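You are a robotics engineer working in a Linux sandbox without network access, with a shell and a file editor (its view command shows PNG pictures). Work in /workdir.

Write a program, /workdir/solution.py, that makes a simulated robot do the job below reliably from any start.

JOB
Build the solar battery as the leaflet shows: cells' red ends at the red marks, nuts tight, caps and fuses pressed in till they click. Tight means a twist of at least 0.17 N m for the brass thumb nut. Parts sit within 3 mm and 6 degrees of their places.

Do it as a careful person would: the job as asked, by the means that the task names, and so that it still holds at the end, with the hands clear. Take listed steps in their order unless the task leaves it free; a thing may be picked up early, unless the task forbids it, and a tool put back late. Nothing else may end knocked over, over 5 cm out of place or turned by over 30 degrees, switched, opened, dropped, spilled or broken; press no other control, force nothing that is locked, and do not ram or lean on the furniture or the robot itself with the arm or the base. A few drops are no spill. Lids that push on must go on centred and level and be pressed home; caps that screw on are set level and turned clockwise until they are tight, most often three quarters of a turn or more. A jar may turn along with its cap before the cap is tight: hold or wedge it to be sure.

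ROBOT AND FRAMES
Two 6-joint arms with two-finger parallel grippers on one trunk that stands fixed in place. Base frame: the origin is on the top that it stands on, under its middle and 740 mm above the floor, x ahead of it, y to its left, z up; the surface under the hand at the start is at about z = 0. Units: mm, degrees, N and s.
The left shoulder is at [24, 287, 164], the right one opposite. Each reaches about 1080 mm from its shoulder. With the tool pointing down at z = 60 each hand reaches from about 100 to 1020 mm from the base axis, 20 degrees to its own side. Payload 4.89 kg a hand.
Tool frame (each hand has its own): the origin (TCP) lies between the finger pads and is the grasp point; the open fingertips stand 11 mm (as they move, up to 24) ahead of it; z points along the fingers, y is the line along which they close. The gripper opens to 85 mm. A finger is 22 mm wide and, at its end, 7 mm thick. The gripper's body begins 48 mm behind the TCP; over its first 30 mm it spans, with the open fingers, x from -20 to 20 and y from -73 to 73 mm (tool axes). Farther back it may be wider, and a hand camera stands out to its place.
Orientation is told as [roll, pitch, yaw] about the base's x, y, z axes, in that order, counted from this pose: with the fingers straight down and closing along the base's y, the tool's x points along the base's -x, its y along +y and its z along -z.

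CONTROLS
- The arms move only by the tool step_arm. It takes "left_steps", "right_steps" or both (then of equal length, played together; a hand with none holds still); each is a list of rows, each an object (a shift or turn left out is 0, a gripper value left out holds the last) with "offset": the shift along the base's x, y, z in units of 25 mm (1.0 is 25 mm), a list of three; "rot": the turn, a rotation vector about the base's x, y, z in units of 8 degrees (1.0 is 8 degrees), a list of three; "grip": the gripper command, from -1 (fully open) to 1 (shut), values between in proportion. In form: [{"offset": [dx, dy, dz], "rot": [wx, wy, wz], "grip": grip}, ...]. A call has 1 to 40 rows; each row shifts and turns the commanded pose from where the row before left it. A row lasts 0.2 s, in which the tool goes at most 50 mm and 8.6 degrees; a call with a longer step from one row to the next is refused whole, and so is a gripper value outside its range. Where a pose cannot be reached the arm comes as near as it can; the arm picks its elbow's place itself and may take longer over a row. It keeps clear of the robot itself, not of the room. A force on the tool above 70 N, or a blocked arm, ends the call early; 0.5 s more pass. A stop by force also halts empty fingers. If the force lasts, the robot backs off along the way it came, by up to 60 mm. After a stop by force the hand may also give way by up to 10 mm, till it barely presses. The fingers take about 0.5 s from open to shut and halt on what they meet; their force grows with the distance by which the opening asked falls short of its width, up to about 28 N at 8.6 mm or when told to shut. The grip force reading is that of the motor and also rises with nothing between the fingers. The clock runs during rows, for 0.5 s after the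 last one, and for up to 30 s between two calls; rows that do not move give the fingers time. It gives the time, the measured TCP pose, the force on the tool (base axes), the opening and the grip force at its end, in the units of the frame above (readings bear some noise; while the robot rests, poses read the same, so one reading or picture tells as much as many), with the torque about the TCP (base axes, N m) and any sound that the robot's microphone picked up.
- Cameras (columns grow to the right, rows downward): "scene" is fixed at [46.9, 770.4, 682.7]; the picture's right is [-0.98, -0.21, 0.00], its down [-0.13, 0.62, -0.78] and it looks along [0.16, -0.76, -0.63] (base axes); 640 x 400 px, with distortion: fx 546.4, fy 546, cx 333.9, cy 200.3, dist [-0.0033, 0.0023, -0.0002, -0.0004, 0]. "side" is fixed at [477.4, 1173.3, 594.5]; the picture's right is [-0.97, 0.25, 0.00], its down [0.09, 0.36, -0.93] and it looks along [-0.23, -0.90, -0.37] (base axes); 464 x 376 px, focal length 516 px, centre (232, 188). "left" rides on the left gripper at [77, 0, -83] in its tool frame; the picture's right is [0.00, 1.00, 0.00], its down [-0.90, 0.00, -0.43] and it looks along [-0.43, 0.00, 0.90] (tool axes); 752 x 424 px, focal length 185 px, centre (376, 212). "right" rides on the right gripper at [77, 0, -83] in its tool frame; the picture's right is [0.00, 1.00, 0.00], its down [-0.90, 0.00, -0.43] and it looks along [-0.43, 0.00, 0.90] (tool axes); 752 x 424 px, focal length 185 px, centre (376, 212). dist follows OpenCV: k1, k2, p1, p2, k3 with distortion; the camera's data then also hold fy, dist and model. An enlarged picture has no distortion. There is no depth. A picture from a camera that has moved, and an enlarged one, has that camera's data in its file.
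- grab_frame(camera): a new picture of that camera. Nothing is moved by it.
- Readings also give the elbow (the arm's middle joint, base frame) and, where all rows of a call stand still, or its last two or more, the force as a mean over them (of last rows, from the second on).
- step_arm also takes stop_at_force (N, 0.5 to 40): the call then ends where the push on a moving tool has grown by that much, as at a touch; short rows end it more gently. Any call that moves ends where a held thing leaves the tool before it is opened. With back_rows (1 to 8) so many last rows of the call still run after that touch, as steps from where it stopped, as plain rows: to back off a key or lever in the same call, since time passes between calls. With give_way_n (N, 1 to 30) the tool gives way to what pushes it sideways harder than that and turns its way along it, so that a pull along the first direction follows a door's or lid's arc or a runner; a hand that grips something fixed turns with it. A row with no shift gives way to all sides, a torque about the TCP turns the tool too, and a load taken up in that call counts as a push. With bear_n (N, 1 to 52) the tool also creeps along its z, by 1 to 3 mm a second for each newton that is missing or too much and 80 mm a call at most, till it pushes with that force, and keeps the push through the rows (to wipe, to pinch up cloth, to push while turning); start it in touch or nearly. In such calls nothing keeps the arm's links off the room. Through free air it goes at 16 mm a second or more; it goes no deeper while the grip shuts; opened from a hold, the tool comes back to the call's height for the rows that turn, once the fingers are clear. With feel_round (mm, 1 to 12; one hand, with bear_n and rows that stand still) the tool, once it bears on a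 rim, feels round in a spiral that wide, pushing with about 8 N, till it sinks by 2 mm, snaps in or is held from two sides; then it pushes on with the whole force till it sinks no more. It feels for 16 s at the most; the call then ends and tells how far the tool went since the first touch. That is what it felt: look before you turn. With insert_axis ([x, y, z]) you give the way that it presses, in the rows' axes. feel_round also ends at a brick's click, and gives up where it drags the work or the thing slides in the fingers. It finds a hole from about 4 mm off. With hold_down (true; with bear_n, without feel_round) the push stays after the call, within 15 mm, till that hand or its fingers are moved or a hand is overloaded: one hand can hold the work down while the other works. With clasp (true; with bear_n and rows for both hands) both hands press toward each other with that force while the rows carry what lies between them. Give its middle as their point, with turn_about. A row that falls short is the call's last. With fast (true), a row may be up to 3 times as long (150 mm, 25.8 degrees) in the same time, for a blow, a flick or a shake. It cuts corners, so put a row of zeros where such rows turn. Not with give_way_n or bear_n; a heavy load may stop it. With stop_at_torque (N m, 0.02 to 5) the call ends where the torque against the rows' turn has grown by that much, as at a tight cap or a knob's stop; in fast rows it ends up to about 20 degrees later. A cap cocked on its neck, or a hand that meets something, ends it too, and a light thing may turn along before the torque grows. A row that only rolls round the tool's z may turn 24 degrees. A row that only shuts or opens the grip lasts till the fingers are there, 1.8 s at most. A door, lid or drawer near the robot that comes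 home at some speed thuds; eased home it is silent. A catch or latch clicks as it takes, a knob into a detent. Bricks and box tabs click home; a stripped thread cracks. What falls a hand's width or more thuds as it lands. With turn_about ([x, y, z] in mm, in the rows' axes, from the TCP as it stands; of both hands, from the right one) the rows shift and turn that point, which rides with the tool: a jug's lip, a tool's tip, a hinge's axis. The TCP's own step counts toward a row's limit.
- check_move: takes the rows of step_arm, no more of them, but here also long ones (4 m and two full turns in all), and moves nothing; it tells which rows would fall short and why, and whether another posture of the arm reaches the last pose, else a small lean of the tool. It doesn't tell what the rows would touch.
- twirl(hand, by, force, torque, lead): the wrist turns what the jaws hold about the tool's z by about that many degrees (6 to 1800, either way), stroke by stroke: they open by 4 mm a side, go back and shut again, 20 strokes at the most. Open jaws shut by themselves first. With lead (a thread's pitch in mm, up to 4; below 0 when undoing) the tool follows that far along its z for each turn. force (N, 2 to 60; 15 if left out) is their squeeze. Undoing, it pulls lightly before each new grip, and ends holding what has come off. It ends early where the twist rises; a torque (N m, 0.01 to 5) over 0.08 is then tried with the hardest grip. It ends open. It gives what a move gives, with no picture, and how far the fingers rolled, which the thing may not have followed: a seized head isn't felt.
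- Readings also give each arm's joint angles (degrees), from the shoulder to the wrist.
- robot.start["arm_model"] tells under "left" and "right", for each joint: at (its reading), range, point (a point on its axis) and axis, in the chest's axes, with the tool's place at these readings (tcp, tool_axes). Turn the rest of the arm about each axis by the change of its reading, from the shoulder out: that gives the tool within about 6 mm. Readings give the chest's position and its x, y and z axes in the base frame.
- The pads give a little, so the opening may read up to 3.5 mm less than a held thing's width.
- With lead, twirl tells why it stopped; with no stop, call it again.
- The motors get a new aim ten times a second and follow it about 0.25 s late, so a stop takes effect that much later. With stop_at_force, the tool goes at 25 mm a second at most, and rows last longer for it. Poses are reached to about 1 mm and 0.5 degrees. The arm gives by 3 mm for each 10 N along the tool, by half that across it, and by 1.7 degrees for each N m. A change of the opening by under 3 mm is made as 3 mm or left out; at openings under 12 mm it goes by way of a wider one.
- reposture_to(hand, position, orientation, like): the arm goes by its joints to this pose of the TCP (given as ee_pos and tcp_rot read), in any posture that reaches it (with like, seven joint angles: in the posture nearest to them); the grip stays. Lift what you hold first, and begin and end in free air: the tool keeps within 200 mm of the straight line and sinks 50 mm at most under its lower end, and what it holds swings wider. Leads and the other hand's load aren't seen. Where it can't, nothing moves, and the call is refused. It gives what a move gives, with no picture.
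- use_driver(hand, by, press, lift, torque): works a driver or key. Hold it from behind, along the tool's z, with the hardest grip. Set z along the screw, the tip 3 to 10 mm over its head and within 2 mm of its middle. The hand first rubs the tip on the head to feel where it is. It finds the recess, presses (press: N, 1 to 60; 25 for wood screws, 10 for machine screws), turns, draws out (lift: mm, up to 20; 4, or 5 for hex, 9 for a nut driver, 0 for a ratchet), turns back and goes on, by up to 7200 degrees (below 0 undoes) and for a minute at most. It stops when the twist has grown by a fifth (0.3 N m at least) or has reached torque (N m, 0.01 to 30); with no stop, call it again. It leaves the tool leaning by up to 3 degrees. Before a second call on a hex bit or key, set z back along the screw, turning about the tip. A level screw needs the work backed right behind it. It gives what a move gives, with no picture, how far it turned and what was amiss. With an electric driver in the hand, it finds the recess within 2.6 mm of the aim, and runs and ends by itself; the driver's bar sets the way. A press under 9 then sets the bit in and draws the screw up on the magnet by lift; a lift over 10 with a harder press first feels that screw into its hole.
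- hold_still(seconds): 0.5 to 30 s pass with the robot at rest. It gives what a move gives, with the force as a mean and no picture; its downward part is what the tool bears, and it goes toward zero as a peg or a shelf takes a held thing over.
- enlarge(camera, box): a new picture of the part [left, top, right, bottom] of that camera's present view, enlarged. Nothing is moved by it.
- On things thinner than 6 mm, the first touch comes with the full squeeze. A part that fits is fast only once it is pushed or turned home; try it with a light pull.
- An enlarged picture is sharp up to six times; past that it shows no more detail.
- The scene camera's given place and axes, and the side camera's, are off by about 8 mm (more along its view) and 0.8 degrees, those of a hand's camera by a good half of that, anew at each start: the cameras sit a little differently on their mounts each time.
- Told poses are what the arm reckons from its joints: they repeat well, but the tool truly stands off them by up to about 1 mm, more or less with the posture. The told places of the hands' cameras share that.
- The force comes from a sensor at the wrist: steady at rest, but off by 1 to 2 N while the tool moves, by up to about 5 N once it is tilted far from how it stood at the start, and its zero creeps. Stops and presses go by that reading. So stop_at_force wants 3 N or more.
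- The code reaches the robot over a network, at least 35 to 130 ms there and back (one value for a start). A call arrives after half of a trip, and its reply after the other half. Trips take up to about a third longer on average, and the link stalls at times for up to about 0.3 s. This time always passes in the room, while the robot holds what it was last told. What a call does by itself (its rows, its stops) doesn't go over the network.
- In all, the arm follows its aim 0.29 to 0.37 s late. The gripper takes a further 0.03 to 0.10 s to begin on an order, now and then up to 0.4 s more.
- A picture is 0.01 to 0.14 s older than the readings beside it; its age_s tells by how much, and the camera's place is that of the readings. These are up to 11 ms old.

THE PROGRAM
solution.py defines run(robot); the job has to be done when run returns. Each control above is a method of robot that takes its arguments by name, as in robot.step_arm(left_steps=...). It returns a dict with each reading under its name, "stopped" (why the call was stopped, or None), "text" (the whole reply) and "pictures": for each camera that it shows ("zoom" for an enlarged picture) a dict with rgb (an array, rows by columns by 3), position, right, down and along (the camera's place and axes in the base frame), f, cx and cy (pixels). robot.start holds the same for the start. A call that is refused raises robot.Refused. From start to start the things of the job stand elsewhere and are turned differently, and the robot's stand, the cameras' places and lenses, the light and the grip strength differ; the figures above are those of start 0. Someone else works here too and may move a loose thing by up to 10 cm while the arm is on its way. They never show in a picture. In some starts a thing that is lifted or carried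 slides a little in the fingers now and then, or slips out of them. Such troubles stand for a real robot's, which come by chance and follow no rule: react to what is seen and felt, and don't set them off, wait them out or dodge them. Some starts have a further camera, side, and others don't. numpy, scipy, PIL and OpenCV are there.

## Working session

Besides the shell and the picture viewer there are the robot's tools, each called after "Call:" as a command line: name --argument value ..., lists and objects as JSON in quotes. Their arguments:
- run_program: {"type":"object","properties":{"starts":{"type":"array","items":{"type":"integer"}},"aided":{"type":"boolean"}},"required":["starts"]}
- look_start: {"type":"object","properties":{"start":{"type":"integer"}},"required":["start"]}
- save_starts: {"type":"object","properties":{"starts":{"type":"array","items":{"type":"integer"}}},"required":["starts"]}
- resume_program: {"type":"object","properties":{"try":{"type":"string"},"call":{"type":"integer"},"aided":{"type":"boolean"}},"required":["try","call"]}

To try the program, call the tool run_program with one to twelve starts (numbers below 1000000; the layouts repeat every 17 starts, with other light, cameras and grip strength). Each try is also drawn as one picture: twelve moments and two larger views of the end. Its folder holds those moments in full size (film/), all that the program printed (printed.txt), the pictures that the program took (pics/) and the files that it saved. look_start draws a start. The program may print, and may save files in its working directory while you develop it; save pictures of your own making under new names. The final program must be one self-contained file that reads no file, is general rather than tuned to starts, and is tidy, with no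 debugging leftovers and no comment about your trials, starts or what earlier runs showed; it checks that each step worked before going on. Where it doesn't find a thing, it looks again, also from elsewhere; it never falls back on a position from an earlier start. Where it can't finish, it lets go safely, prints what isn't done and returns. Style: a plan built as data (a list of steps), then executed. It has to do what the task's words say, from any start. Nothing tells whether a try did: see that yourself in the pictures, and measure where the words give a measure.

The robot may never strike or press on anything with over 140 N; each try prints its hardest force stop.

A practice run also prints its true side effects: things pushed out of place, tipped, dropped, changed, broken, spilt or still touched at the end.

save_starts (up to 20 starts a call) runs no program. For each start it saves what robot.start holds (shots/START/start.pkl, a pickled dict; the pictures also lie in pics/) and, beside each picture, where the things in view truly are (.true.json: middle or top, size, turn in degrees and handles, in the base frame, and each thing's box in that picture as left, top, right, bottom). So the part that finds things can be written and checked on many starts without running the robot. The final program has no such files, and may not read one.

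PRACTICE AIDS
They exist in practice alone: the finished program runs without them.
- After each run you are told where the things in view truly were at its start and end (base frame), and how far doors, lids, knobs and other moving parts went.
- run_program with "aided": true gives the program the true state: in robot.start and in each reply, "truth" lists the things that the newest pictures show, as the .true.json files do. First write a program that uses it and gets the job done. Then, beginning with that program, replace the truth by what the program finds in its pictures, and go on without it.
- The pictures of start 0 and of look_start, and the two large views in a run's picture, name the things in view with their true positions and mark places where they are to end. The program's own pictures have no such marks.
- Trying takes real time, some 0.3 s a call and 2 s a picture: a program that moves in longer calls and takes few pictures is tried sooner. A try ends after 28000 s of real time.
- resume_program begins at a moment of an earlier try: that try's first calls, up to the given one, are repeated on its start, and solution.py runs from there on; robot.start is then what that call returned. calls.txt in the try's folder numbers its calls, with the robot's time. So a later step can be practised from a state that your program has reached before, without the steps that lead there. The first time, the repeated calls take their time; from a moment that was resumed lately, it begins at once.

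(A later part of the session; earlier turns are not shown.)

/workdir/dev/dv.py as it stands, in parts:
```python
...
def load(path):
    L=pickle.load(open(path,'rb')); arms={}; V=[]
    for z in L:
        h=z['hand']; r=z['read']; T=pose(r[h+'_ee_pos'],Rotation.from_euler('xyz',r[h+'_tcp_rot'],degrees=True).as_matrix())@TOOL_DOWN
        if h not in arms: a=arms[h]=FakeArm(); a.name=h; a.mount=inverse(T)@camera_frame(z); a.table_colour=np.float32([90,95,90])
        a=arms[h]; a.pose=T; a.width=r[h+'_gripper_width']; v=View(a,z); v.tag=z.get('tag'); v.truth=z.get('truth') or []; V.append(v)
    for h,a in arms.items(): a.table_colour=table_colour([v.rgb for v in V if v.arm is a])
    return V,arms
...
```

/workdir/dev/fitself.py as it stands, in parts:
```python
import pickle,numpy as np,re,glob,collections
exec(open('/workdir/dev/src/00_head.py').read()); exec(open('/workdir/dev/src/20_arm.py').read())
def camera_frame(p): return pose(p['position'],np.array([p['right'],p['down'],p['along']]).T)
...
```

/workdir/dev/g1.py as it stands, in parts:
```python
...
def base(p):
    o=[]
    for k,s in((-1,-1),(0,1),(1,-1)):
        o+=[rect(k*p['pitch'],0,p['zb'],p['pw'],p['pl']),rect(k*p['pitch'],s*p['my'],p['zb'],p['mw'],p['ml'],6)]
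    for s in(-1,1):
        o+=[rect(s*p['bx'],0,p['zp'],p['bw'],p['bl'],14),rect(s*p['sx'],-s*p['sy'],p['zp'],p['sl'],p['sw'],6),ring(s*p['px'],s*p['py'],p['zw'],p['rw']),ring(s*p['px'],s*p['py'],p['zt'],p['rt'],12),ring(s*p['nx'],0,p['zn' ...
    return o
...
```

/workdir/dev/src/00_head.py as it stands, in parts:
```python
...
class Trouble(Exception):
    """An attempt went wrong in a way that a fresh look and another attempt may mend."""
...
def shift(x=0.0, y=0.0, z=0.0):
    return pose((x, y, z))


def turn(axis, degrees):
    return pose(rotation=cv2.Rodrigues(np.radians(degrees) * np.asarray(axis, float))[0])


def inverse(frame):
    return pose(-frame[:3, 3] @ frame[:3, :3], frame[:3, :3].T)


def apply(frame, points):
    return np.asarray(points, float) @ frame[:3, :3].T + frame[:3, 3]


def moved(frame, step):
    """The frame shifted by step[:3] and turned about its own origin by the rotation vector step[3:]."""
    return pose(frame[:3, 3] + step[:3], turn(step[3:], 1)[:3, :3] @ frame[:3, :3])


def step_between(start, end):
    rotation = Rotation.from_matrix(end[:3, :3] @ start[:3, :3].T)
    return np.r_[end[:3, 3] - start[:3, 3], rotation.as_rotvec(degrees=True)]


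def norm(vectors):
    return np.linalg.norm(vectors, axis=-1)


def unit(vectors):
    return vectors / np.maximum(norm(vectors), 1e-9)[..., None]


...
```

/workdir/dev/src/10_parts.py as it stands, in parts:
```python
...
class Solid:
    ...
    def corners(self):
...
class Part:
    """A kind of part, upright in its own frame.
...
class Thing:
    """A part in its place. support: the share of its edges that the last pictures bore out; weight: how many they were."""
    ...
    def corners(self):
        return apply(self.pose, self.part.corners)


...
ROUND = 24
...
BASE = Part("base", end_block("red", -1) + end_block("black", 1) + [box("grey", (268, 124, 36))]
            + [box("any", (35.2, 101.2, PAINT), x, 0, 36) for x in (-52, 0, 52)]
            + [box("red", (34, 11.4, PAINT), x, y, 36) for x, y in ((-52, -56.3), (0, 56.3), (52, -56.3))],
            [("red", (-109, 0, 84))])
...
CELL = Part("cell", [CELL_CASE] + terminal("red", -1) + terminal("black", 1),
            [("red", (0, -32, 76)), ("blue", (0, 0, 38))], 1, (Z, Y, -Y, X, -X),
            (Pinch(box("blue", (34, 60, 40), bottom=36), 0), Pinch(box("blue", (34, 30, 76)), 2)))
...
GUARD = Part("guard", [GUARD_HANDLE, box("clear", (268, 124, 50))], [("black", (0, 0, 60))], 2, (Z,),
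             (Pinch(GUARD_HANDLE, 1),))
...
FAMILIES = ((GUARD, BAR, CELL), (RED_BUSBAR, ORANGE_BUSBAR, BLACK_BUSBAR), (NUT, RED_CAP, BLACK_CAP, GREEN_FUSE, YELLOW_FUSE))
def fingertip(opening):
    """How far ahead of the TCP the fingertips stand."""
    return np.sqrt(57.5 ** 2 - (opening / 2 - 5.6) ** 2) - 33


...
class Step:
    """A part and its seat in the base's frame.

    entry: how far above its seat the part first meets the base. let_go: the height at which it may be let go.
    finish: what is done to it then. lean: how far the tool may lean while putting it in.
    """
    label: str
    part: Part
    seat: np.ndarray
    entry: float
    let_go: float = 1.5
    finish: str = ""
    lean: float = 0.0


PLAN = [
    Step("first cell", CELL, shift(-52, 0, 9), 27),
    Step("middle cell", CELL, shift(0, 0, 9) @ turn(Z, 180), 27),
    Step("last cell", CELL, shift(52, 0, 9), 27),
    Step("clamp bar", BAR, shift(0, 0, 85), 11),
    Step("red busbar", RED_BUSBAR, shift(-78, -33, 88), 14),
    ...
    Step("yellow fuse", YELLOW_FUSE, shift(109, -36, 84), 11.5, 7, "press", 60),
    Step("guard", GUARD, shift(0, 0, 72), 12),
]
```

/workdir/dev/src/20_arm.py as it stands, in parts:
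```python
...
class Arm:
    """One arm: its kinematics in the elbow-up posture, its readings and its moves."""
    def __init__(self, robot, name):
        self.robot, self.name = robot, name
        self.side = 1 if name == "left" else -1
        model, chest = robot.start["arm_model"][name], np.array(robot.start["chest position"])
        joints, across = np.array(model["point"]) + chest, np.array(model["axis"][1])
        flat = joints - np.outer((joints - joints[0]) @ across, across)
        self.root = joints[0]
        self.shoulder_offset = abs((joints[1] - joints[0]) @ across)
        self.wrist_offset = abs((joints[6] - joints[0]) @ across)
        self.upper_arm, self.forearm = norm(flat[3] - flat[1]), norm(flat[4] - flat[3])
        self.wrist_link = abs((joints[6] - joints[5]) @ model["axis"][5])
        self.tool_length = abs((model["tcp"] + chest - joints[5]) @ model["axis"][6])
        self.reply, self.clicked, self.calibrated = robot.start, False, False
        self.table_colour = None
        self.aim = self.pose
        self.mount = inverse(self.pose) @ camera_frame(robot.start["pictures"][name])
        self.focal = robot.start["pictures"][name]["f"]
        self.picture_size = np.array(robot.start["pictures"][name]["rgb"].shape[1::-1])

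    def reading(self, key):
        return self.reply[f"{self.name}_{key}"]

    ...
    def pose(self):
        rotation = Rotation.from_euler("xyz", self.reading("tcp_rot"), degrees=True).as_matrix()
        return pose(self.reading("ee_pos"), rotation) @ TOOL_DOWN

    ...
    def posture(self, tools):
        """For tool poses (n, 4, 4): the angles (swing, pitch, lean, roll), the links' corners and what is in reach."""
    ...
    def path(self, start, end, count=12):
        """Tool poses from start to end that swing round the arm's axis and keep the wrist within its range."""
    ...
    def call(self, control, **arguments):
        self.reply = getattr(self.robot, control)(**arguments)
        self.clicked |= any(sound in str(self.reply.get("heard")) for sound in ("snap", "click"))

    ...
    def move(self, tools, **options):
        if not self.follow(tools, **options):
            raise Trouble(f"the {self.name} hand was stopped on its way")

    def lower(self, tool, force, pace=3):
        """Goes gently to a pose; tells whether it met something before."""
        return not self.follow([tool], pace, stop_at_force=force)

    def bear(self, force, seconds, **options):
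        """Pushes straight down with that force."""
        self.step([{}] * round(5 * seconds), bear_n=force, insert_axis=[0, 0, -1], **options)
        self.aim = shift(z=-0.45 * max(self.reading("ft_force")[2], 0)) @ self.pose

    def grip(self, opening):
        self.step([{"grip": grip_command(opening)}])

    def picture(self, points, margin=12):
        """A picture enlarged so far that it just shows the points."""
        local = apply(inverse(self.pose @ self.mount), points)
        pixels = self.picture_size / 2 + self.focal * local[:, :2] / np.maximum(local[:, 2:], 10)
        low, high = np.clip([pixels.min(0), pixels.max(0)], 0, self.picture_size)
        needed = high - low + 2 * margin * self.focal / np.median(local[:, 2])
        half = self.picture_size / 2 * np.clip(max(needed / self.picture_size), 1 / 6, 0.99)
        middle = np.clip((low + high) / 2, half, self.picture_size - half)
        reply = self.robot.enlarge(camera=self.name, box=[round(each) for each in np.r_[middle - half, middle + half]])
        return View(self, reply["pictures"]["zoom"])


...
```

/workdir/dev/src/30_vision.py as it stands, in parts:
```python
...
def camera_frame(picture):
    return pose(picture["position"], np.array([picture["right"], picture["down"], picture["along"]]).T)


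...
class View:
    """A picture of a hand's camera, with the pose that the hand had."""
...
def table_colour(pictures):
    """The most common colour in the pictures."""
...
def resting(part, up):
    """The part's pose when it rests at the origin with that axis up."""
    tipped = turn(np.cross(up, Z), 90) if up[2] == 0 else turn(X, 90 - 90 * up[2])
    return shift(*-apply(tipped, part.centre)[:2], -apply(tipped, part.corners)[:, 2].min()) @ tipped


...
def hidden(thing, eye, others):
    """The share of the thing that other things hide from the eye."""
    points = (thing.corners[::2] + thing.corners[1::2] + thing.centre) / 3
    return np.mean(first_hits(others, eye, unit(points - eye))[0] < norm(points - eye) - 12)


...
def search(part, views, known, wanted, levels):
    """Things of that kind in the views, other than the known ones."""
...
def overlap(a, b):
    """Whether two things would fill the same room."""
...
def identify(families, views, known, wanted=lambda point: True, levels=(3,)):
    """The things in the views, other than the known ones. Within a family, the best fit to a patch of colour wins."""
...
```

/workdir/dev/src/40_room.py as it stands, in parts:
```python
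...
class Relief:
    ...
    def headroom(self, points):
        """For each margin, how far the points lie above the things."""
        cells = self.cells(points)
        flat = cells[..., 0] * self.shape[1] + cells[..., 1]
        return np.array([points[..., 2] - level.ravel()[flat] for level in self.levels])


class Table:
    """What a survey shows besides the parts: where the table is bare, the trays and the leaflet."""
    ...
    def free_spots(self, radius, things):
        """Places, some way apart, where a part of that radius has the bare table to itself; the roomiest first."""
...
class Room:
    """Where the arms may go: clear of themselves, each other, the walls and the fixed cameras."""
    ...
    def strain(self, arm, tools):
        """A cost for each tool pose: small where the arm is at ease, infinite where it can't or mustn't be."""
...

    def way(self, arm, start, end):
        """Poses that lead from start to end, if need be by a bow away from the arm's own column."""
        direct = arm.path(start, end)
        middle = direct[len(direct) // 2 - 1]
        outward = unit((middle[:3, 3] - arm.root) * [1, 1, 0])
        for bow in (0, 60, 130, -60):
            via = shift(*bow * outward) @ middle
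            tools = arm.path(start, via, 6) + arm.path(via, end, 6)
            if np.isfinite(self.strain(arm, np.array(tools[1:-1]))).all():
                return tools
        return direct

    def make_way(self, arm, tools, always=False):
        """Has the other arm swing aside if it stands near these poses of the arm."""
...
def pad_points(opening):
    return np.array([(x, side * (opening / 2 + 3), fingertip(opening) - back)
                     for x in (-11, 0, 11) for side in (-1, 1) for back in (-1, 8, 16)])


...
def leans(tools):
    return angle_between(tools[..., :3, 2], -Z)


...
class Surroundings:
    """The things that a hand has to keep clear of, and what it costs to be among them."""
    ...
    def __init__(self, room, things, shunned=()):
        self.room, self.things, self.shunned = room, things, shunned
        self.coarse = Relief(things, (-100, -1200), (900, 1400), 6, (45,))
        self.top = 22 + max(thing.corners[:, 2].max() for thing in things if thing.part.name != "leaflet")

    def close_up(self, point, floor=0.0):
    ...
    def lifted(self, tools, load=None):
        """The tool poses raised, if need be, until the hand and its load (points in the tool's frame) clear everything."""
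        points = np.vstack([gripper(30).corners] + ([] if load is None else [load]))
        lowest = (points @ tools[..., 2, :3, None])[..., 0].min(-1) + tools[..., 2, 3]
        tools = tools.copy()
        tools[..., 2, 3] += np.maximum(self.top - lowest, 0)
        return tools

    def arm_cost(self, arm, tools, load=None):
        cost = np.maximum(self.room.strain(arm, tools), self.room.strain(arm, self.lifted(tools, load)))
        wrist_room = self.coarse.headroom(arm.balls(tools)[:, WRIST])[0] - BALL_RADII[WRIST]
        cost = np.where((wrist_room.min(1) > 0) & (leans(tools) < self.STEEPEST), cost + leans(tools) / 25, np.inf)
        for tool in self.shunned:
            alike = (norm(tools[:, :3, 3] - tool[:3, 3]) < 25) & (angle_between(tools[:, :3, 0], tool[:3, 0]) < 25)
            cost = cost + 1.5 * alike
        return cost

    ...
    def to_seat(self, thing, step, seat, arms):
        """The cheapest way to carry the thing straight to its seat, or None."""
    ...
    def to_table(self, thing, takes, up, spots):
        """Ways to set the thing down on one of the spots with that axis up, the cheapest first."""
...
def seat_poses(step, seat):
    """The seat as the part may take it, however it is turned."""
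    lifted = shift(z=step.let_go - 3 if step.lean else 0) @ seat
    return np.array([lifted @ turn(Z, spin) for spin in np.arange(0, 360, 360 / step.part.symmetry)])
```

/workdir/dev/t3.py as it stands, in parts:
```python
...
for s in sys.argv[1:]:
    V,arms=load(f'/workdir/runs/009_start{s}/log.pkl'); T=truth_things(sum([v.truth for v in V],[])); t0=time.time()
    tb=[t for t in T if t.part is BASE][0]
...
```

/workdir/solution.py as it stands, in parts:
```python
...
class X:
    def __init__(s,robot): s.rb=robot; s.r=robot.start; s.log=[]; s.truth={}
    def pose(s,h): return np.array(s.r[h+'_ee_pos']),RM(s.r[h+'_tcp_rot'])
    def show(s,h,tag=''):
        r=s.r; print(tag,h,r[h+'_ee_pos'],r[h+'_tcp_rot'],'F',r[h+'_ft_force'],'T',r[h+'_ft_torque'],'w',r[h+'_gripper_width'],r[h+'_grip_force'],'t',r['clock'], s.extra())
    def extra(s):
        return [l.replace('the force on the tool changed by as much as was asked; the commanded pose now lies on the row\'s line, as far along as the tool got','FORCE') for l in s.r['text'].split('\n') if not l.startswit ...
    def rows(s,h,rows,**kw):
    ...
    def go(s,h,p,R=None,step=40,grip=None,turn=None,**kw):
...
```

```bash
cd /workdir/dev
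python3 - <<'E'
p='src/20_arm.py'; s=open(p).read()
s=s.replace('''        self.table_colour = None
        self.aim = self.pose
''','''        self.table_colour = None
        self.aim, self.landings = self.pose, 1
''')
s=s.replace('''                self.aim = self.pose
                return False
        miss = step_between(tools[-1], self.pose)
        self.aim = moved(tools[-1], miss * (0.3 if norm(miss[:3]) < 2 else 1))
        return True
''','''                self.aim, self.landings = self.pose, 1
                return False
        miss = step_between(tools[-1], self.pose)
        self.landings = self.landings + 1 if norm(miss[:3]) < 1.5 else 1
        self.aim = moved(tools[-1], miss / min(self.landings, 4))
        return True
''')
s=s.replace('''        self.aim = shift(z=-0.45 * max(self.reading("ft_force")[2], 0)) @ self.pose
''','''        self.aim, self.landings = shift(z=-0.45 * max(self.reading("ft_force")[2], 0)) @ self.pose, 0

    def twirl(self, torque):
        """Turns what is between the jaws clockwise for a while; tells whether that torque was reached."""
        self.call("twirl", hand=self.name, by=1080, force=25, torque=torque, lead=1.0)
        self.aim, self.landings = self.pose, 0
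        if self.reply["stopped"] and "torque" not in self.reply["stopped"]:
            raise Trouble(self.reply["stopped"])
        return bool(self.reply["stopped"])
''')
s=s.replace('''    def picture(self, points, margin=12):''','''    def viewpoint(self, target, height, yaw, ahead, aside, tilt=0):
        """The tool pose from which the camera, that high above the target, has it at these bearings."""
        tool = turn(Z, yaw) @ turn(Y, tilt) @ TOOL_DOWN
        ray = apply(tool, (-np.tan(np.radians(ahead)), np.tan(np.radians(aside)), 1))
        return shift(*target + ray * height / ray[2] - apply(tool, self.mount[:3, 3])) @ tool

    def picture(self, points, margin=12):''')
open(p,'w').write(s)

p='src/40_room.py'; s=open(p).read()
s=s.replace('''    def way(self, arm, start, end):
        """Poses that lead from start to end, if need be by a bow away from the arm's own column."""''','''    def way(self, arm, start, end):
        """Poses that lead from start to end, if need be by a bow round the arm's own column or away from the wall."""''')
s=s.replace('for bow in (0, 60, 130, -60):','for bow in (0, -60, 60, -130, 130, -220):')
s=s.replace('''        self.top = 22 + max(thing.corners[:, 2].max() for thing in things if thing.part.name != "leaflet")
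''','''        self.top = 22 + max([100] + [thing.corners[:, 2].max() for thing in things if thing.part.name != "leaflet"])
''')
a=s.index('        lowest = (points @'); b=s.index('    def arm_cost')
s=s[:a]+'''        points = points @ np.swapaxes(tools[:, :3, :3], 1, 2) + tools[:, None, :3, 3]
        tools = tools.copy()
        tools[:, 2, 3] += np.maximum(np.maximum(self.top - points[..., 2], 10 - self.coarse.headroom(points)[0]).max(1), 0)
        return tools

'''+s[b:]
s=s.replace('''    lifted = shift(z=step.let_go - 3 if step.lean else 0) @ seat
    return np.array([lifted @ turn(Z, spin) for spin in np.arange(0, 360, 360 / step.part.symmetry)])
''','''    return np.array([seat @ turn(Z, spin) for spin in np.arange(0, 360, 360 / step.part.symmetry)])
''')
s=s.rstrip()+'\n\n\n'
open(p,'w').write(s)
p='src/10_parts.py'; s=open(p).read()
s=s.replace('''    finish: what is done to it then. lean: how far the tool may lean while putting it in.
''','''    finish: what is done to it then. lean: how far the tool may lean while putting it in.
    aside: how far to the side the part is held, for the camera to see its seat.
''').replace('''    lean: float = 0.0

''','''    lean: float = 0.0
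    aside: float = 0.0

''').replace('Step("guard", GUARD, shift(0, 0, 72), 12),','Step("guard", GUARD, shift(0, 0, 72), 12, aside=150),')
open(p,'w').write(s)
E
cat > src/50_bench.py <<'E'
# ---------------------------------------------------------------- knowing where things are

class Bench:
    """The arms and all that is known of the table; moves the cameras about to keep that knowledge fresh."""
    SURVEYS = ((0, 0, -10), (110, 25, 0), (-110, -25, -20), (40, 180, 25))

    def __init__(self, robot):
        self.arms = [Arm(robot, "left"), Arm(robot, "right")]
        self.room = Room(robot, self.arms)
        self.span = (self.arms[1].pose[1, 3] - 100, min(self.arms[0].pose[1, 3] + 300, 680))
        self.base, self.table, self.surveys = None, None, 0
        self.loose, self.mounted, self.shunned = [], {}, []

    @property
    def assembly(self):
        return [self.base, *self.mounted.values()] if self.base else []

    def parts(self, *without):
        return [thing for thing in self.assembly + self.loose if thing not in without]

    def surroundings(self, *without):
        return Surroundings(self.room, self.parts(*without) + (self.table.fixtures if self.table else []), self.shunned)

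    def travel(self, arm, tool, load=None, opening=None):
        """Takes the hand up, and then over everything to the pose or to the clear height above it."""
        around = self.surroundings(load)
        points = None if load is None else apply(inverse(arm.pose), load.corners)
        risen, above = around.lifted(np.array([arm.aim, tool]), points)
        way = around.lifted(np.array(self.room.way(arm, risen, above)), points)
        if risen[2, 3] > arm.aim[2, 3] + 1:
            arm.move([risen], pace=20)
        self.room.make_way(arm, [*way, tool])
        arm.move(list(way), opening=opening, pace=30 if load else 45)

    def sweep(self):
        """Pictures of the whole table; each sweep takes them from other places than the one before."""
        offset, yaw, tilt = self.SURVEYS[self.surveys % len(self.SURVEYS)]
        self.surveys += 1
        count = int(np.ceil((self.span[1] - self.span[0]) / 270)) + 1
        stations = np.clip(np.linspace(*self.span, count) + offset, *self.span)
        middle = np.median(stations)
        views = []
        for arm in self.arms:
            mine = sorted((y for y in stations if (y - middle) * arm.side > -140), key=lambda y: -arm.side * y)
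            tools = [shift(365 - 77 * (yaw == 180), y, 335) @ turn(Z, yaw) @ turn(Y, -tilt) @ TOOL_DOWN for y in mine]
            self.room.make_way(arm, tools, always=True)
            taken = []
            for tool in tools:
                if np.isfinite(self.room.strain(arm, tool[None])[0]):
                    self.travel(arm, tool, opening=85)
                    taken += [arm.picture([(x, tool[1, 3] + y, 0) for x in edges for y in (-215, 215)], 0)
                              for edges in ((40, 290), (270, 540))]
            if arm.table_colour is None:
                arm.table_colour = table_colour([view.rgb for view in taken])
            views += taken
        return views

    def survey(self):
        """Finds the base and all loose parts afresh."""
        views = self.sweep()
        self.find_base(views)
        self.room.sides = (min(self.base.centre[1] - 780, self.span[0] - 330), self.room.sides[1])
        self.table = self.table or Table(views)
        for arm in self.arms[::-1]:
            if not arm.calibrated:
                self.calibrate(arm)
        self.loose = identify(FAMILIES, views, self.assembly, self.on_table)

    def on_table(self, point):
        return point[0] < self.table.back + 5 and abs(point[1] - self.base.centre[1]) < 620

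    def find_base(self, views):
        """Finds the base, with what is mounted on it, wherever it stands in the views."""
        solids = [dataclasses.replace(solid, centre=apply(step.seat, solid.centre))
                  for step in self.mounted for solid in step.part.solids]
        built = Part("battery", BASE.solids + solids, BASE.spots) if solids else BASE
        found = [thing for arm in self.arms
                 for thing in search(built, [view for view in views if view.arm is arm], [], lambda point: True, (0,))]
        if not found:
            raise Trouble("the base is not to be seen")
        best = max(found, key=standing).pose
        level = shift(*best[:2, 3]) @ turn(Z, np.degrees(np.arctan2(best[1, 0], best[0, 0])))
        self.base = self.base or Thing(BASE, level)
        change = level @ inverse(self.base.pose)
        for thing in self.assembly:
            thing.pose = change @ thing.pose

    def calibrate(self, arm):
        """Looks at the base from six sides to learn how the camera sits on the hand."""
        around, plates = self.surroundings(), self.base.centre * [1, 1, 0] + 84 * Z
        tools = around.lifted(np.array([arm.viewpoint(plates, height, yaw, 8, aside) for yaw in range(0, 360, 30)
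                                        for height in (150, 270) for aside in (-25, 0, 25)]))
        tools = tools[self.room.strain(arm, tools) < 0.6]
        traits = np.c_[tools[:, :3, 3] / 100, 1.5 * tools[:, :2, 0]]
        chosen = [0]
        while len(chosen) < min(6, len(tools)):
            chosen.append(norm(traits[:, None] - traits[chosen]).min(1).argmax())
        if len(chosen) > 1:
            views = []
            for tool in sorted(tools[chosen], key=lambda each: arm.posture(each[None])[0][0, 3]):
                self.travel(arm, tool)
                views.append(arm.picture(self.base.corners, 5))
            arm.calibrated = calibrate(arm, views, self.base)

    def look(self, thing, margin, arms, like=None):
        """Two pictures of the thing from places that see it unhindered; like: a tool pose to stay near to."""
        around, others = self.surroundings(), self.parts(thing)
        height = max(240 - thing.centre[2], 150, 1.7 * thing.part.radius, 1.9 * margin)
        options = []
        for arm, yaw, tilt in itertools.product(arms, range(0, 360, 30), (0, 20, -20)):
            tools = around.lifted(np.array([arm.viewpoint(thing.centre, height, yaw, ahead, aside, tilt)
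                                            for ahead, aside in ((-5, -12), (22, 12))]))
            cost = self.room.strain(arm, tools).sum() + abs(tilt) / 30 + (tools[:, 2, 3].mean() - thing.centre[2]) / 100
            if np.isfinite(cost):
                rolls = arm.posture(np.array([tools[1], arm.aim if like is None else like]))[0][:, 3]
                cost += np.ptp(rolls) / 200 + 4 * sum(hidden(thing, (tool @ arm.mount)[:3, 3], others) for tool in tools)
                options.append((cost, arm, tools))
        if not options:
            raise Trouble(f"no camera gets near the {thing.part.name}")
        _, arm, tools = min(options, key=lambda option: option[0])
        views = []
        for tool in tools:
            self.travel(arm, tool)
            views.append(arm.picture(thing.corners, margin))
        return views

    def inspect(self, thing, arms, like=None):
        """Looks closely at where a loose thing was seen, and round about if it has gone; gives it as it lies now."""
        families = [family for family in FAMILIES if thing.part in family]
        levels = {3, max(3, round(thing.corners[:, 2].min() / 10) * 10)}
        for margin in (18, 130, 18):
            views = self.look(thing, margin, arms, like)
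            self.loose = [other for other in self.loose if other is not thing]
            reach, centre = thing.part.radius + margin, thing.centre
            found = identify(families, views, self.parts(), lambda point: norm((point - centre)[:2]) < reach, tuple(levels))
            found = [each for each in found if not any(overlap(each, other) for other in self.loose)]
            self.loose += found
            alike = [each for each in found if each.part is thing.part]
            if alike:
                thing = max(alike, key=standing)
                if margin < 100:
                    return thing, views
            elif margin > 100:
                break
        raise Trouble(f"the {thing.part.name} is not where it was")

    def follow_base(self, views, *others):
        """Fits the base and what is mounted on it to the views."""
        others = self.loose + [thing for thing in others if thing not in self.loose]
        play = (3, 3, 1.5, 0.3, 0.3, 2) if len(views) > 1 else (3, 3, 0.3, 0.2, 0.2, 2)
        before = [thing.pose for thing in self.assembly]
        if fit(self.assembly, views, others, play):
            return True
        for thing, frame in zip(self.assembly, before):
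            thing.pose = frame
        return False

    def seat(self, step):
        """The step's seat, on the studs as they really stand."""
        seat = self.base.pose @ step.seat
        studs = [(apply(self.base.pose @ other.seat, stud), apply(thing.pose, stud))
                 for other, thing in self.mounted.items() if other.part is CELL for stud in ((0, 33, 85), (0, -33, 85))]
        studs += [(apply(self.base.pose, post),) * 2 for post in ((104, 33, 94), (-104, -33, 94))]
        studs = np.array([each for each in studs if norm((each[0] - seat[:3, 3])[:2]) < 30])
        if not len(studs):
            return seat
        drawn, real = studs[:, 0] * [1, 1, 0], studs[:, 1] * [1, 1, 0]
        twist = np.degrees(np.cross(unit(drawn[0] - drawn[-1]), unit(real[0] - real[-1])))
        return moved(seat, np.r_[np.mean(real - drawn, 0), twist])


E
cat > src/60_job.py <<'E'
# ---------------------------------------------------------------- doing the job

class Job(Bench):
    """Carries out the steps of the plan."""
    ATTEMPTS = 10
    TIGHT = 0.25

    def __init__(self, robot):
        super().__init__(robot)
        self.held = None

    def install(self, step):
        """Tries until the step's part sits in its seat; tells whether it does."""
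        for _ in range(self.ATTEMPTS):
            try:
                if self.attempt(step):
                    return True
            except Trouble as trouble:
                print(f"{step.label}: {trouble}")
                self.let_go()
        return False

    def attempt(self, step):
        """Takes a part to the step's seat or, if it lies badly for that, to a better place; tells whether it is mounted."""
        if not any(thing.part is step.part for thing in self.loose):
            self.survey()
        candidates = [thing for thing in self.loose if thing.part is step.part]
        if not candidates:
            raise Trouble(f"no {step.part.name} is to be seen")
        thing = max(candidates, key=lambda each: each.support - each.tilt / 300 - each.corners[:, 2].min() / -200)
        rough = self.surroundings(thing).to_seat(thing, step, self.seat(step), self.arms)
        thing, views = self.inspect(thing, *(([rough.arm], thing.pose @ rough.grip) if rough else (self.arms,)))
        carry = self.choose(step, thing)
        self.pick(thing, carry, views)
        if carry.staged:
            self.set_down(carry.target)
            return False
        self.insert(step, thing, carry)
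        return self.complete(step, thing, carry.arm)

    def choose(self, step, thing):
        """A carry to the seat or else one to the table that leads on to the seat."""
        around, seat = self.surroundings(thing), self.seat(step)
        direct = around.to_seat(thing, step, seat, self.arms)
        if direct and direct.cost < 5:
            return direct
        takes = around.takes(thing, self.arms, lambda grips: True)
        spots = self.table.free_spots(thing.part.radius, self.parts(thing))
        options = [(direct.cost - 4, direct)] if direct else []
        for up in thing.part.rests[int(step.lean > 0):][:2]:
            for carry in around.to_table(thing, takes, up, spots)[:4]:
                onward = around.to_seat(Thing(thing.part, carry.target), step, seat, self.arms)
                gain = thing.tilt - Thing(thing.part, carry.target).tilt
                if onward or gain > 45:
                    options.append((carry.cost / 2 + (onward.cost if onward else 20), carry))
        if not options:
            thing.support -= 0.2
            raise Trouble(f"the {thing.part.name} can't be reached")
        return min(options, key=lambda option: option[0])[1]

    def pick(self, thing, carry, views):
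        arm = carry.arm
        self.travel(arm, thing.pose @ carry.grip, opening=carry.opening)
        tool = thing.pose @ carry.grip
        clear = 15 + thing.corners[:, 2].max() - apply(tool, pad_points(carry.opening))[:, 2].min()
        self.descend(arm, shift(z=clear) @ tool, 8)
        view, others = arm.picture(thing.corners), self.parts(thing)
        if not fit([thing], [view], others, (2, 2, 0.2, 0.5, 0.5, 2), (2.5, 1.5)):
            raise Trouble(f"the {thing.part.name} has been moved")
        tool = thing.pose @ carry.grip
        self.descend(arm, tool, 6, slack=2)
        arm.grip(0)
        slip = step_between(inverse(carry.grip), inverse(arm.pose) @ thing.pose)
        carry.grip = inverse(moved(inverse(carry.grip), slip * [1, 0, 1, 0, 1, 0]))
        if not -3.5 < arm.width - carry.width < 2.5:
            self.shunned.append(tool)
            arm.grip(carry.opening)
            raise Trouble(f"the jaws didn't get hold of the {thing.part.name}")
        self.held = (thing, carry, thing.pose)

    def descend(self, arm, tool, force, slack=0.0):
        """Goes down to a pose where nothing should be in the way."""
        if tool[2, 3] < arm.aim[2, 3] and arm.lower(tool, force, 5) and arm.pose[2, 3] - tool[2, 3] > slack:
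            self.shunned.append(tool)
            raise Trouble(f"the {arm.name} hand met something on its way down")

    def carry_to(self, target):
        """Takes the held thing to the clear height over a pose."""
        thing, carry, _ = self.held
        thing.pose = carry.arm.pose @ inverse(carry.grip)
        try:
            self.travel(carry.arm, target @ carry.grip, thing)
        finally:
            thing.pose = carry.arm.pose @ inverse(carry.grip)
        if carry.arm.width < carry.width - 5:
            raise Trouble(f"the {thing.part.name} slipped out")

    def release(self):
        thing, carry, _ = self.held
        thing.pose, self.held = carry.arm.pose @ inverse(carry.grip), None
        carry.arm.grip(carry.width + Surroundings.RELEASE)

    def set_down(self, target):
        _, carry, _ = self.held
        self.carry_to(target)
        carry.arm.lower(shift(z=12) @ target @ carry.grip, 8, 5)
        carry.arm.lower(shift(z=-3) @ target @ carry.grip, 4, 1.5)
        self.release()

    def let_go(self):
        """Puts what is held back where it came from; of what has fallen, notes where to look for it."""
        if self.held:
            thing, carry, origin = self.held
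            try:
                if carry.arm.width > carry.width - 5:
                    self.set_down(origin)
            except Trouble:
                carry.arm.lower(shift(z=-thing.corners[:, 2].min()) @ carry.arm.aim, 6, 5)
            if self.held:
                self.release()
                thing.pose = shift(*thing.centre[:2], 3) @ resting(thing.part, Z)

    def line_up(self, step, thing, carry):
        """Looks at the held part over its seat; gives the tool's pose that would seat it."""
        arm, spin = carry.arm, pose(rotation=(inverse(self.seat(step)) @ carry.target)[:3, :3])
        places = [shift(*side * step.aside * (carry.target @ carry.grip)[:3, 1]) @ carry.target for side in (1, -1)]
        self.carry_to(min(places, key=lambda each: self.room.strain(arm, (shift(z=60) @ each @ carry.grip)[None])[0]))
        seated = Thing(thing.part, carry.target)
        view = arm.picture(np.vstack([seated.corners, thing.corners]), 45 if thing.part.radius < 100 else 5)
        if not self.follow_base([view], thing):
            raise Trouble("the base has been moved")
        if not fit([thing], [view], self.parts(thing), (1.5, 0.2, 0.7, 0.3, 3, 0.3), axes=arm.pose[:3, :3]):
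            raise Trouble(f"the {thing.part.name} has slid in the fingers")
        carry.grip = inverse(thing.pose) @ arm.pose
        carry.target = self.seat(step) @ spin
        if step.aside:
            self.carry_to(carry.target)
        return carry.target @ carry.grip

    def insert(self, step, thing, carry):
        """Puts the held part into its seat, feeling round for it if need be, and lets go."""
        arm, weight = carry.arm, 8 if thing.part is CELL else 4
        hops = [radius * np.array([np.cos(spin), np.sin(spin)]) for radius, count in ((0, 1), (0.9, 6), (1.8, 9))
                for spin in np.linspace(0, 2 * np.pi, count, endpoint=False)]
        for some in (hops[:1], hops):
            tool = self.line_up(step, thing, carry)
            for hop in some:
                arm.move([shift(*hop, step.entry + 4) @ tool], pace=8)
                arm.lower(shift(*hop, -1) @ tool, weight, 1.5)
                if arm.pose[2, 3] - tool[2, 3] < step.entry - 2.5:
                    if arm.pose[2, 3] - tool[2, 3] > step.let_go:
                        arm.bear(15, 2, give_way_n=3)
                    return self.release()
                arm.move([shift(z=4) @ arm.pose])
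        raise Trouble(f"the {thing.part.name} doesn't go in")

    def complete(self, step, thing, arm):
        """Tightens or presses the part as the step asks, and checks that it sits."""
        for _ in range(3):
            firm = {"tighten": self.tighten, "press": self.press}.get(step.finish, lambda *_: True)(step, thing, arm)
            error = self.check(step, thing, arm)
            if norm(error[:2]) > 2.5 or norm(error[3:]) > 8:
                break
            if firm and abs(error[2]) < 1.6 and norm(error[3:]) < 4:
                self.loose.remove(thing)
                self.mounted[step] = thing
                return True
            if not step.finish:
                self.press(step, thing, arm)
        raise Trouble(f"the {thing.part.name} doesn't sit right")

    def check(self, step, thing, arm):
        """Looks at a part that should be in its seat; gives how far it is from there."""
        views = self.look(thing, 45 if thing.part.radius < 100 else 5, [arm])
        self.follow_base(views)
        others = self.parts(thing)
        spins = seat_poses(step, self.seat(step))
        seat = spins[np.argmax(spins[:, :3, 0] @ thing.pose[:3, 0])]
        tries = [Thing(thing.part, shift(z=height) @ seat) for height in (0, step.entry / 2, step.entry)]
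        best = max((each for each in tries if fit([each], views, others, (3, 3, 3, 4, 4, 4))), key=standing, default=None)
        if best is None:
            raise Trouble(f"the {thing.part.name} isn't in its seat")
        thing.pose, thing.support = best.pose, best.support
        error = step_between(seat, thing.pose)
        return error * [1, 1, 1, 1, 1, thing.part.symmetry < ROUND]

    def stand_over(self, point, arm, opening, turning):
        """Brings an upright hand to just above a point, and gives the arm and its pose with the fingertips at the point."""
        around = self.surroundings()
        tools = np.array([shift(*point + fingertip(opening) * Z) @ turn(Z, yaw) @ TOOL_DOWN for yaw in range(0, 360, 15)])
        options = []
        for each in self.arms:
            costs = around.arm_cost(each, tools)
            rolls = each.posture(np.vstack([tools, each.aim[None]]))[0][:, 3]
            blocked = np.mean(np.isinf(costs[abs(rolls[:-1]) < 160])) * turning
            costs = costs + abs(rolls[:-1] - rolls[-1]) / 200 + 2 * (each is not arm) + 20 * blocked
            options.append((costs.min(), each, tools[costs.argmin()]))
        cost, arm, tool = min(options, key=lambda option: option[0])
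        if np.isinf(cost):
            raise Trouble("no hand can stand upright there")
        self.room.make_way(arm, tools)
        self.travel(arm, tool, opening=opening)
        return arm, tool

    def press(self, step, thing, arm):
        """Presses the part down with shut fingers; tells whether it has clicked."""
        top = self.seat(step)[:3, 3] * [1, 1, 0] + thing.corners[:, 2].max() * Z
        if not arm.clicked:
            arm, tool = self.stand_over(top, arm, 0, False)
            arm.lower(shift(z=-step.entry) @ tool, 5)
            for force in (30, 52) if step.finish else (15,):
                if not arm.clicked:
                    arm.bear(force, 2.5)
            arm.move([shift(z=15) @ tool], pace=10)
        return arm.clicked

    def tighten(self, step, thing, arm):
        """Runs the nut down its stud; tells whether it has come tight."""
        top = self.seat(step)[:3, 3] * [1, 1, 0] + thing.corners[:, 2].max() * Z
        arm, tool = self.stand_over(top - 6.5 * Z, arm, 34, True)
        self.descend(arm, tool, 6, slack=2)
        lowest = self.seat(step)[2, 3] + 9 + fingertip(24)
        for _ in range(5):
            if arm.twirl(self.TIGHT):
                return True
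            if arm.pose[2, 3] < lowest:
                break
        return False

    def withdraw(self):
        """Takes both hands up and away from the work."""
        for arm in self.arms:
            self.travel(arm, shift(z=max(0, 230 - arm.aim[2, 3])) @ arm.aim)


def run(robot):
    job = Job(robot)
    remaining = list(PLAN)
    while remaining:
        for arm in job.arms:
            arm.clicked = False
        if not job.install(remaining[0]):
            break
        remaining.pop(0)
    job.withdraw()
    print("Not done: " + ", ".join(step.label for step in remaining) if remaining else "The battery is built.")
E
cat > trace.py <<'E'


# ================================================================ dev tracer (not part of the final program)
import pickle, time, traceback, os
_T = {'views': [], 'events': [], 'calls': 0, 't0': time.time(), 'job': None}
_log = open('trace.txt', 'w')
def P(*a, out=False):
    line = ' '.join(np.array2string(np.round(x, 1), separator=',', suppress_small=True).replace(' ', '') if isinstance(x, np.ndarray) else f'{x:.2f}' if isinstance(x, (float, np.floating)) else str(x) for x in a)
    _log.write(f"[c{_T['calls']} v{len(_T['views'])}] {line}\n"); _log.flush()
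    if out: print(f"[c{_T['calls']}] " + line)
def D(t): return f"{t.part.name}({t.centre[0]:.1f},{t.centre[1]:.1f},{t.centre[2]:.1f} t{t.tilt:.0f} y{np.degrees(np.arctan2(t.pose[1,0],t.pose[0,0])):.0f} q{t.support:.2f})"
def _world():
    j = _T['job']
    return dict(base=j.base and j.base.pose, mounted=[(s.label, t.part.name, t.pose) for s, t in j.mounted.items()], loose=[(t.part.name, t.pose, t.support) for t in j.loose],
                mounts={a.name: a.mount for a in j.arms}, colours={a.name: a.table_colour for a in j.arms}, shunned=list(j.shunned),
                fixtures=[(t.part.name, [(s.colour, s.centre, s.half) for s in t.part.solids], t.pose) for t in j.table.fixtures] if j.table else [], sides=j.room.sides, span=j.span,
                calls=_T['calls'], nviews=len(_T['views']))
def _dump(): pickle.dump({k: _T[k] for k in ('views', 'events')}, open('trace.pkl', 'wb'))
def _wrap(cls, name, after=None, before=None):
    f = getattr(cls, name)
    def g(self, *a, **k):
        if before: before(self, *a, **k)
        t = time.process_time()
        try: r = f(self, *a, **k)
        except Trouble as e:
            P('  !', name, e); raise
        finally:
            if cls is not Arm: _T['events'].append((name, _world()))
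        if after: after(self, r, time.process_time() - t, *a, **k)
        return r
    setattr(cls, name, g)
_view_init = View.__init__
def _vi(self, arm, picture):
    _view_init(self, arm, picture); _T['calls'] += 1
    _T['views'].append(dict(call=_T['calls'], hand=arm.name, tool=self.tool, width=arm.width, f=picture['f'], cx=picture['cx'], cy=picture['cy'], world=_world(), by=traceback.extract_stack()[-3].name,
                            told=inverse(arm.pose) @ camera_frame(picture), jpg=cv2.imencode('.png', picture['rgb'])[1].tobytes() if not os.path.isdir('/workdir/runs') else None))
View.__init__ = _vi
def _called(arm, r, t, control, **k):
    _T['calls'] += 1; r = arm.reply; n = arm.name
    extra = [l[:110].replace('the force on the tool changed by as much as was asked', 'FORCE')[:90] for l in r['text'].split('\n') if not l.startswith(('left_', 'right_', 'chest', 'clock', 'left joints', 'right joints'))]
    opts = {a: b for a, b in k.items() if not a.endswith('steps') and a not in ('insert_axis', 'hand')}
    P('    ', n[0], control[:5], len(k.get(n + '_steps', [])), opts or '', np.array(r[n + '_ee_pos']), np.array(r[n + '_tcp_rot']), 'F', np.array(r[n + '_ft_force']), 'w', r[n + '_gripper_width'], *extra)
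_wrap(Arm, 'call', _called)
_wrap(Job, 'survey', lambda j, r, t: P('survey', f'cpu{t:.0f}', D(j.base), 'back', j.table.back, len(j.table.fixtures), '\n   ' + '\n   '.join(D(x) for x in j.loose)))
_wrap(Job, 'calibrate', lambda j, r, t, a: P('calibrate', a.name, a.calibrated, step_between([v for v in _T['views'] if v['hand'] == a.name][0]['told'], a.mount) * 1, D(j.base)))
_wrap(Job, 'attempt', lambda j, r, t, s: (P('attempt done', r, f'cpu{t:.0f}'), _dump()), lambda j, s: (P('==', s.label), _dump()))
_wrap(Job, 'inspect', lambda j, r, t, th, *a: P('  inspect', D(th), '->', D(r[0]), f'cpu{t:.1f}'))
_wrap(Job, 'choose', lambda j, r, t, s, th: P('  choose', r.arm.name, 'cost', r.cost, 'staged' * r.staged, 'lean', float(leans(th.pose @ r.grip)), float(leans(r.target @ r.grip)), 'open', r.opening, 'to', r.target[:3, 3], f'cpu{t:.1f}'))
_wrap(Job, 'pick', lambda j, r, t, th, c, v: P('  picked', D(th), 'w', c.arm.width))
def _pre_line(j, s, th, c): _T['grip'], _T['base'] = c.grip, j.base.pose
_wrap(Job, 'line_up', lambda j, r, t, s, th, c: P('  line_up base', step_between(_T['base'], j.base.pose), j.base.support, 'inhand', step_between(inverse(_T['grip']), inverse(c.grip)), th.support, 'tool', r[:3, 3]), _pre_line)
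_wrap(Job, 'check', lambda j, r, t, s, th, a: P('  check', r, th.support, 'base', step_between(_T['base'], j.base.pose), j.base.support), lambda j, *a: _T.update(base=j.base.pose))
_run, _init = run, Job.__init__
def _ji(self, robot): _T['job'] = self; _init(self, robot)
Job.__init__ = _ji
def run(robot):
    if os.environ.get('X') is None and 'DEV_STEPS' in globals(): del PLAN[DEV_STEPS:]
    try: _run(robot)
    except BaseException:
        P(traceback.format_exc()[-1500:], out=True)
    finally:
        _dump(); import resource
        P('real', round(time.time() - _T['t0']), 'cpu', round(time.process_time()), 'MB', resource.getrusage(resource.RUSAGE_SELF).ru_maxrss // 1024, 'robot', max(a.reply['clock'] for a in _T['job'].arms), out=True)
E
cat > mk.sh <<'E'
#!/bin/sh
# mk.sh [N steps]: dev build with tracer
cd /workdir; cat dev/src/*.py dev/trace.py > solution.py; [ -n "$1" ] && echo "DEV_STEPS=$1" >> solution.py; python3 -m py_compile solution.py
E
chmod +x mk.sh; ./mk.sh 1; cat > fake.py <<'E'
"""dry run with a fake robot that moves perfectly and shows survey pictures: catches coding errors only"""
E
grep -n "def make_way" -A3 src/40_room.py; python3 -c "
import pickle;st=pickle.load(open('/workdir/shots/0/start.pkl','rb'));print([k for k in st])"
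```

```text
111:    def make_way(self, arm, tools, always=False):
112-        """Has the other arm swing aside if it stands near these poses of the arm."""
113-        other, balls = self.other(arm), arm.balls(np.array(tools))
114-        if not always and gaps(balls, other.balls(other.aim[None])).min() > 45:
['stopped', 'text', 'clock', 'left_ee_pos', 'left_tcp_rot', 'left_ft_force', 'left_ft_torque', 'left_gripper_width', 'left_grip_force', 'left_joint angles', 'left_elbow', 'right_ee_pos', 'right_tcp_rot', 'right_ft_force', 'right_ft_torque', 'right_gripper_width', 'right_grip_force', 'right_joint angles', 'right_elbow', 'chest position', 'chest axes', 'pictures', 'arm_model']
```

```bash
cd /workdir; sed -i "s/, jpg=cv2.imencode.*None))$/))/" dev/trace.py; sed -i "s/if os.environ.get('X') is None and 'DEV_STEPS'/if 'DEV_STEPS'/" dev/trace.py; dev/mk.sh 5; rm dev/fake.py
```

```text
(no output)
```

Call:
run_program --starts '[0]'

```text
start 0: the program ran to its end; ended at 344 s after 154 calls; force stops 0; side effects: none; picture: runs/014_start0/film.png
truly, at the start (base frame, mm): battery base middle [342.0, -47.0, 51.0], turned -96.0 degrees; blue battery cell middle [435.0, 349.0, 52.0], turned 86.0 degrees; blue battery cell middle [450.0, 245.0, 52.0], turned -90.0 degrees; blue battery cell middle [450.0, 165.0, 52.0], turned -90.0 degrees; red busbar middle [325.0, 215.0, 11.0], turned 0.0 degrees; orange busbar middle [325.0, 335.0, 11.0], turned 0.0 degrees; orange busbar middle [337.0, 154.0, 11.0], turned 6.0 degrees; black busbar middle [325.0, 275.0, 11.0], turned 0.0 degrees; white clamp bar middle [365.0, -315.0, 11.0], turned 0.0 degrees; clear terminal guard middle [365.0, -425.0, 41.0], turned 0.0 degrees; brass thumb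 nut middle [260.0, 326.0, 15.0], turned -39.0 degrees; brass thumb nut middle [70.0, 267.0, 9.0], turned 64.0 degrees; brass thumb nut middle [111.0, 156.0, 9.0], turned -176.0 degrees; brass thumb nut middle [122.0, 37.0, 9.0], turned 62.0 degrees; brass thumb nut middle [152.0, -227.0, 9.0], turned -120.0 degrees; brass thumb nut middle [292.0, -260.0, 15.0], turned 90.0 degrees
truly, at the end (base frame, mm): battery base middle [342.0, -47.0, 51.0], turned -96.0 degrees; blue battery cell middle [336.0, -99.0, 55.0], turned -96.0 degrees; blue battery cell middle [348.0, 4.0, 55.0], turned -96.0 degrees; blue battery cell middle [342.0, -48.0, 55.0], turned 84.0 degrees; red busbar middle [318.0, 34.0, 93.0], turned -96.0 degrees; orange busbar middle [325.0, 335.0, 11.0], turned 0.0 degrees; orange busbar middle [337.0, 154.0, 11.0], turned 6.0 degrees; black busbar middle [325.0, 275.0, 11.0], turned 0.0 degrees; white clamp bar middle [342.0, -48.0, 89.0], turned 83.0 degrees; clear terminal guard middle [365.0, -425.0, 41.0], turned 0.0 degrees; brass thumb nut middle [260.0, 326.0, 15.0], turned -39.0 degrees; brass thumb nut middle [70.0, 267.0, 9.0], turned 64.0 degrees; brass thumb nut middle [111.0, 156.0, 9.0], turned -176.0 degrees; brass thumb nut middle [122.0, 37.0, 9.0], turned 62.0 degrees; brass thumb nut middle [152.0, -227.0, 9.0], turned -120.0 degrees; brass thumb nut middle [292.0, -260.0, 15.0], turned 90.0 degrees
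clamp bar: the clamp bar can't be reached
The battery is built.
[c154] real 384 cpu 28 MB 157 robot 344.00
```

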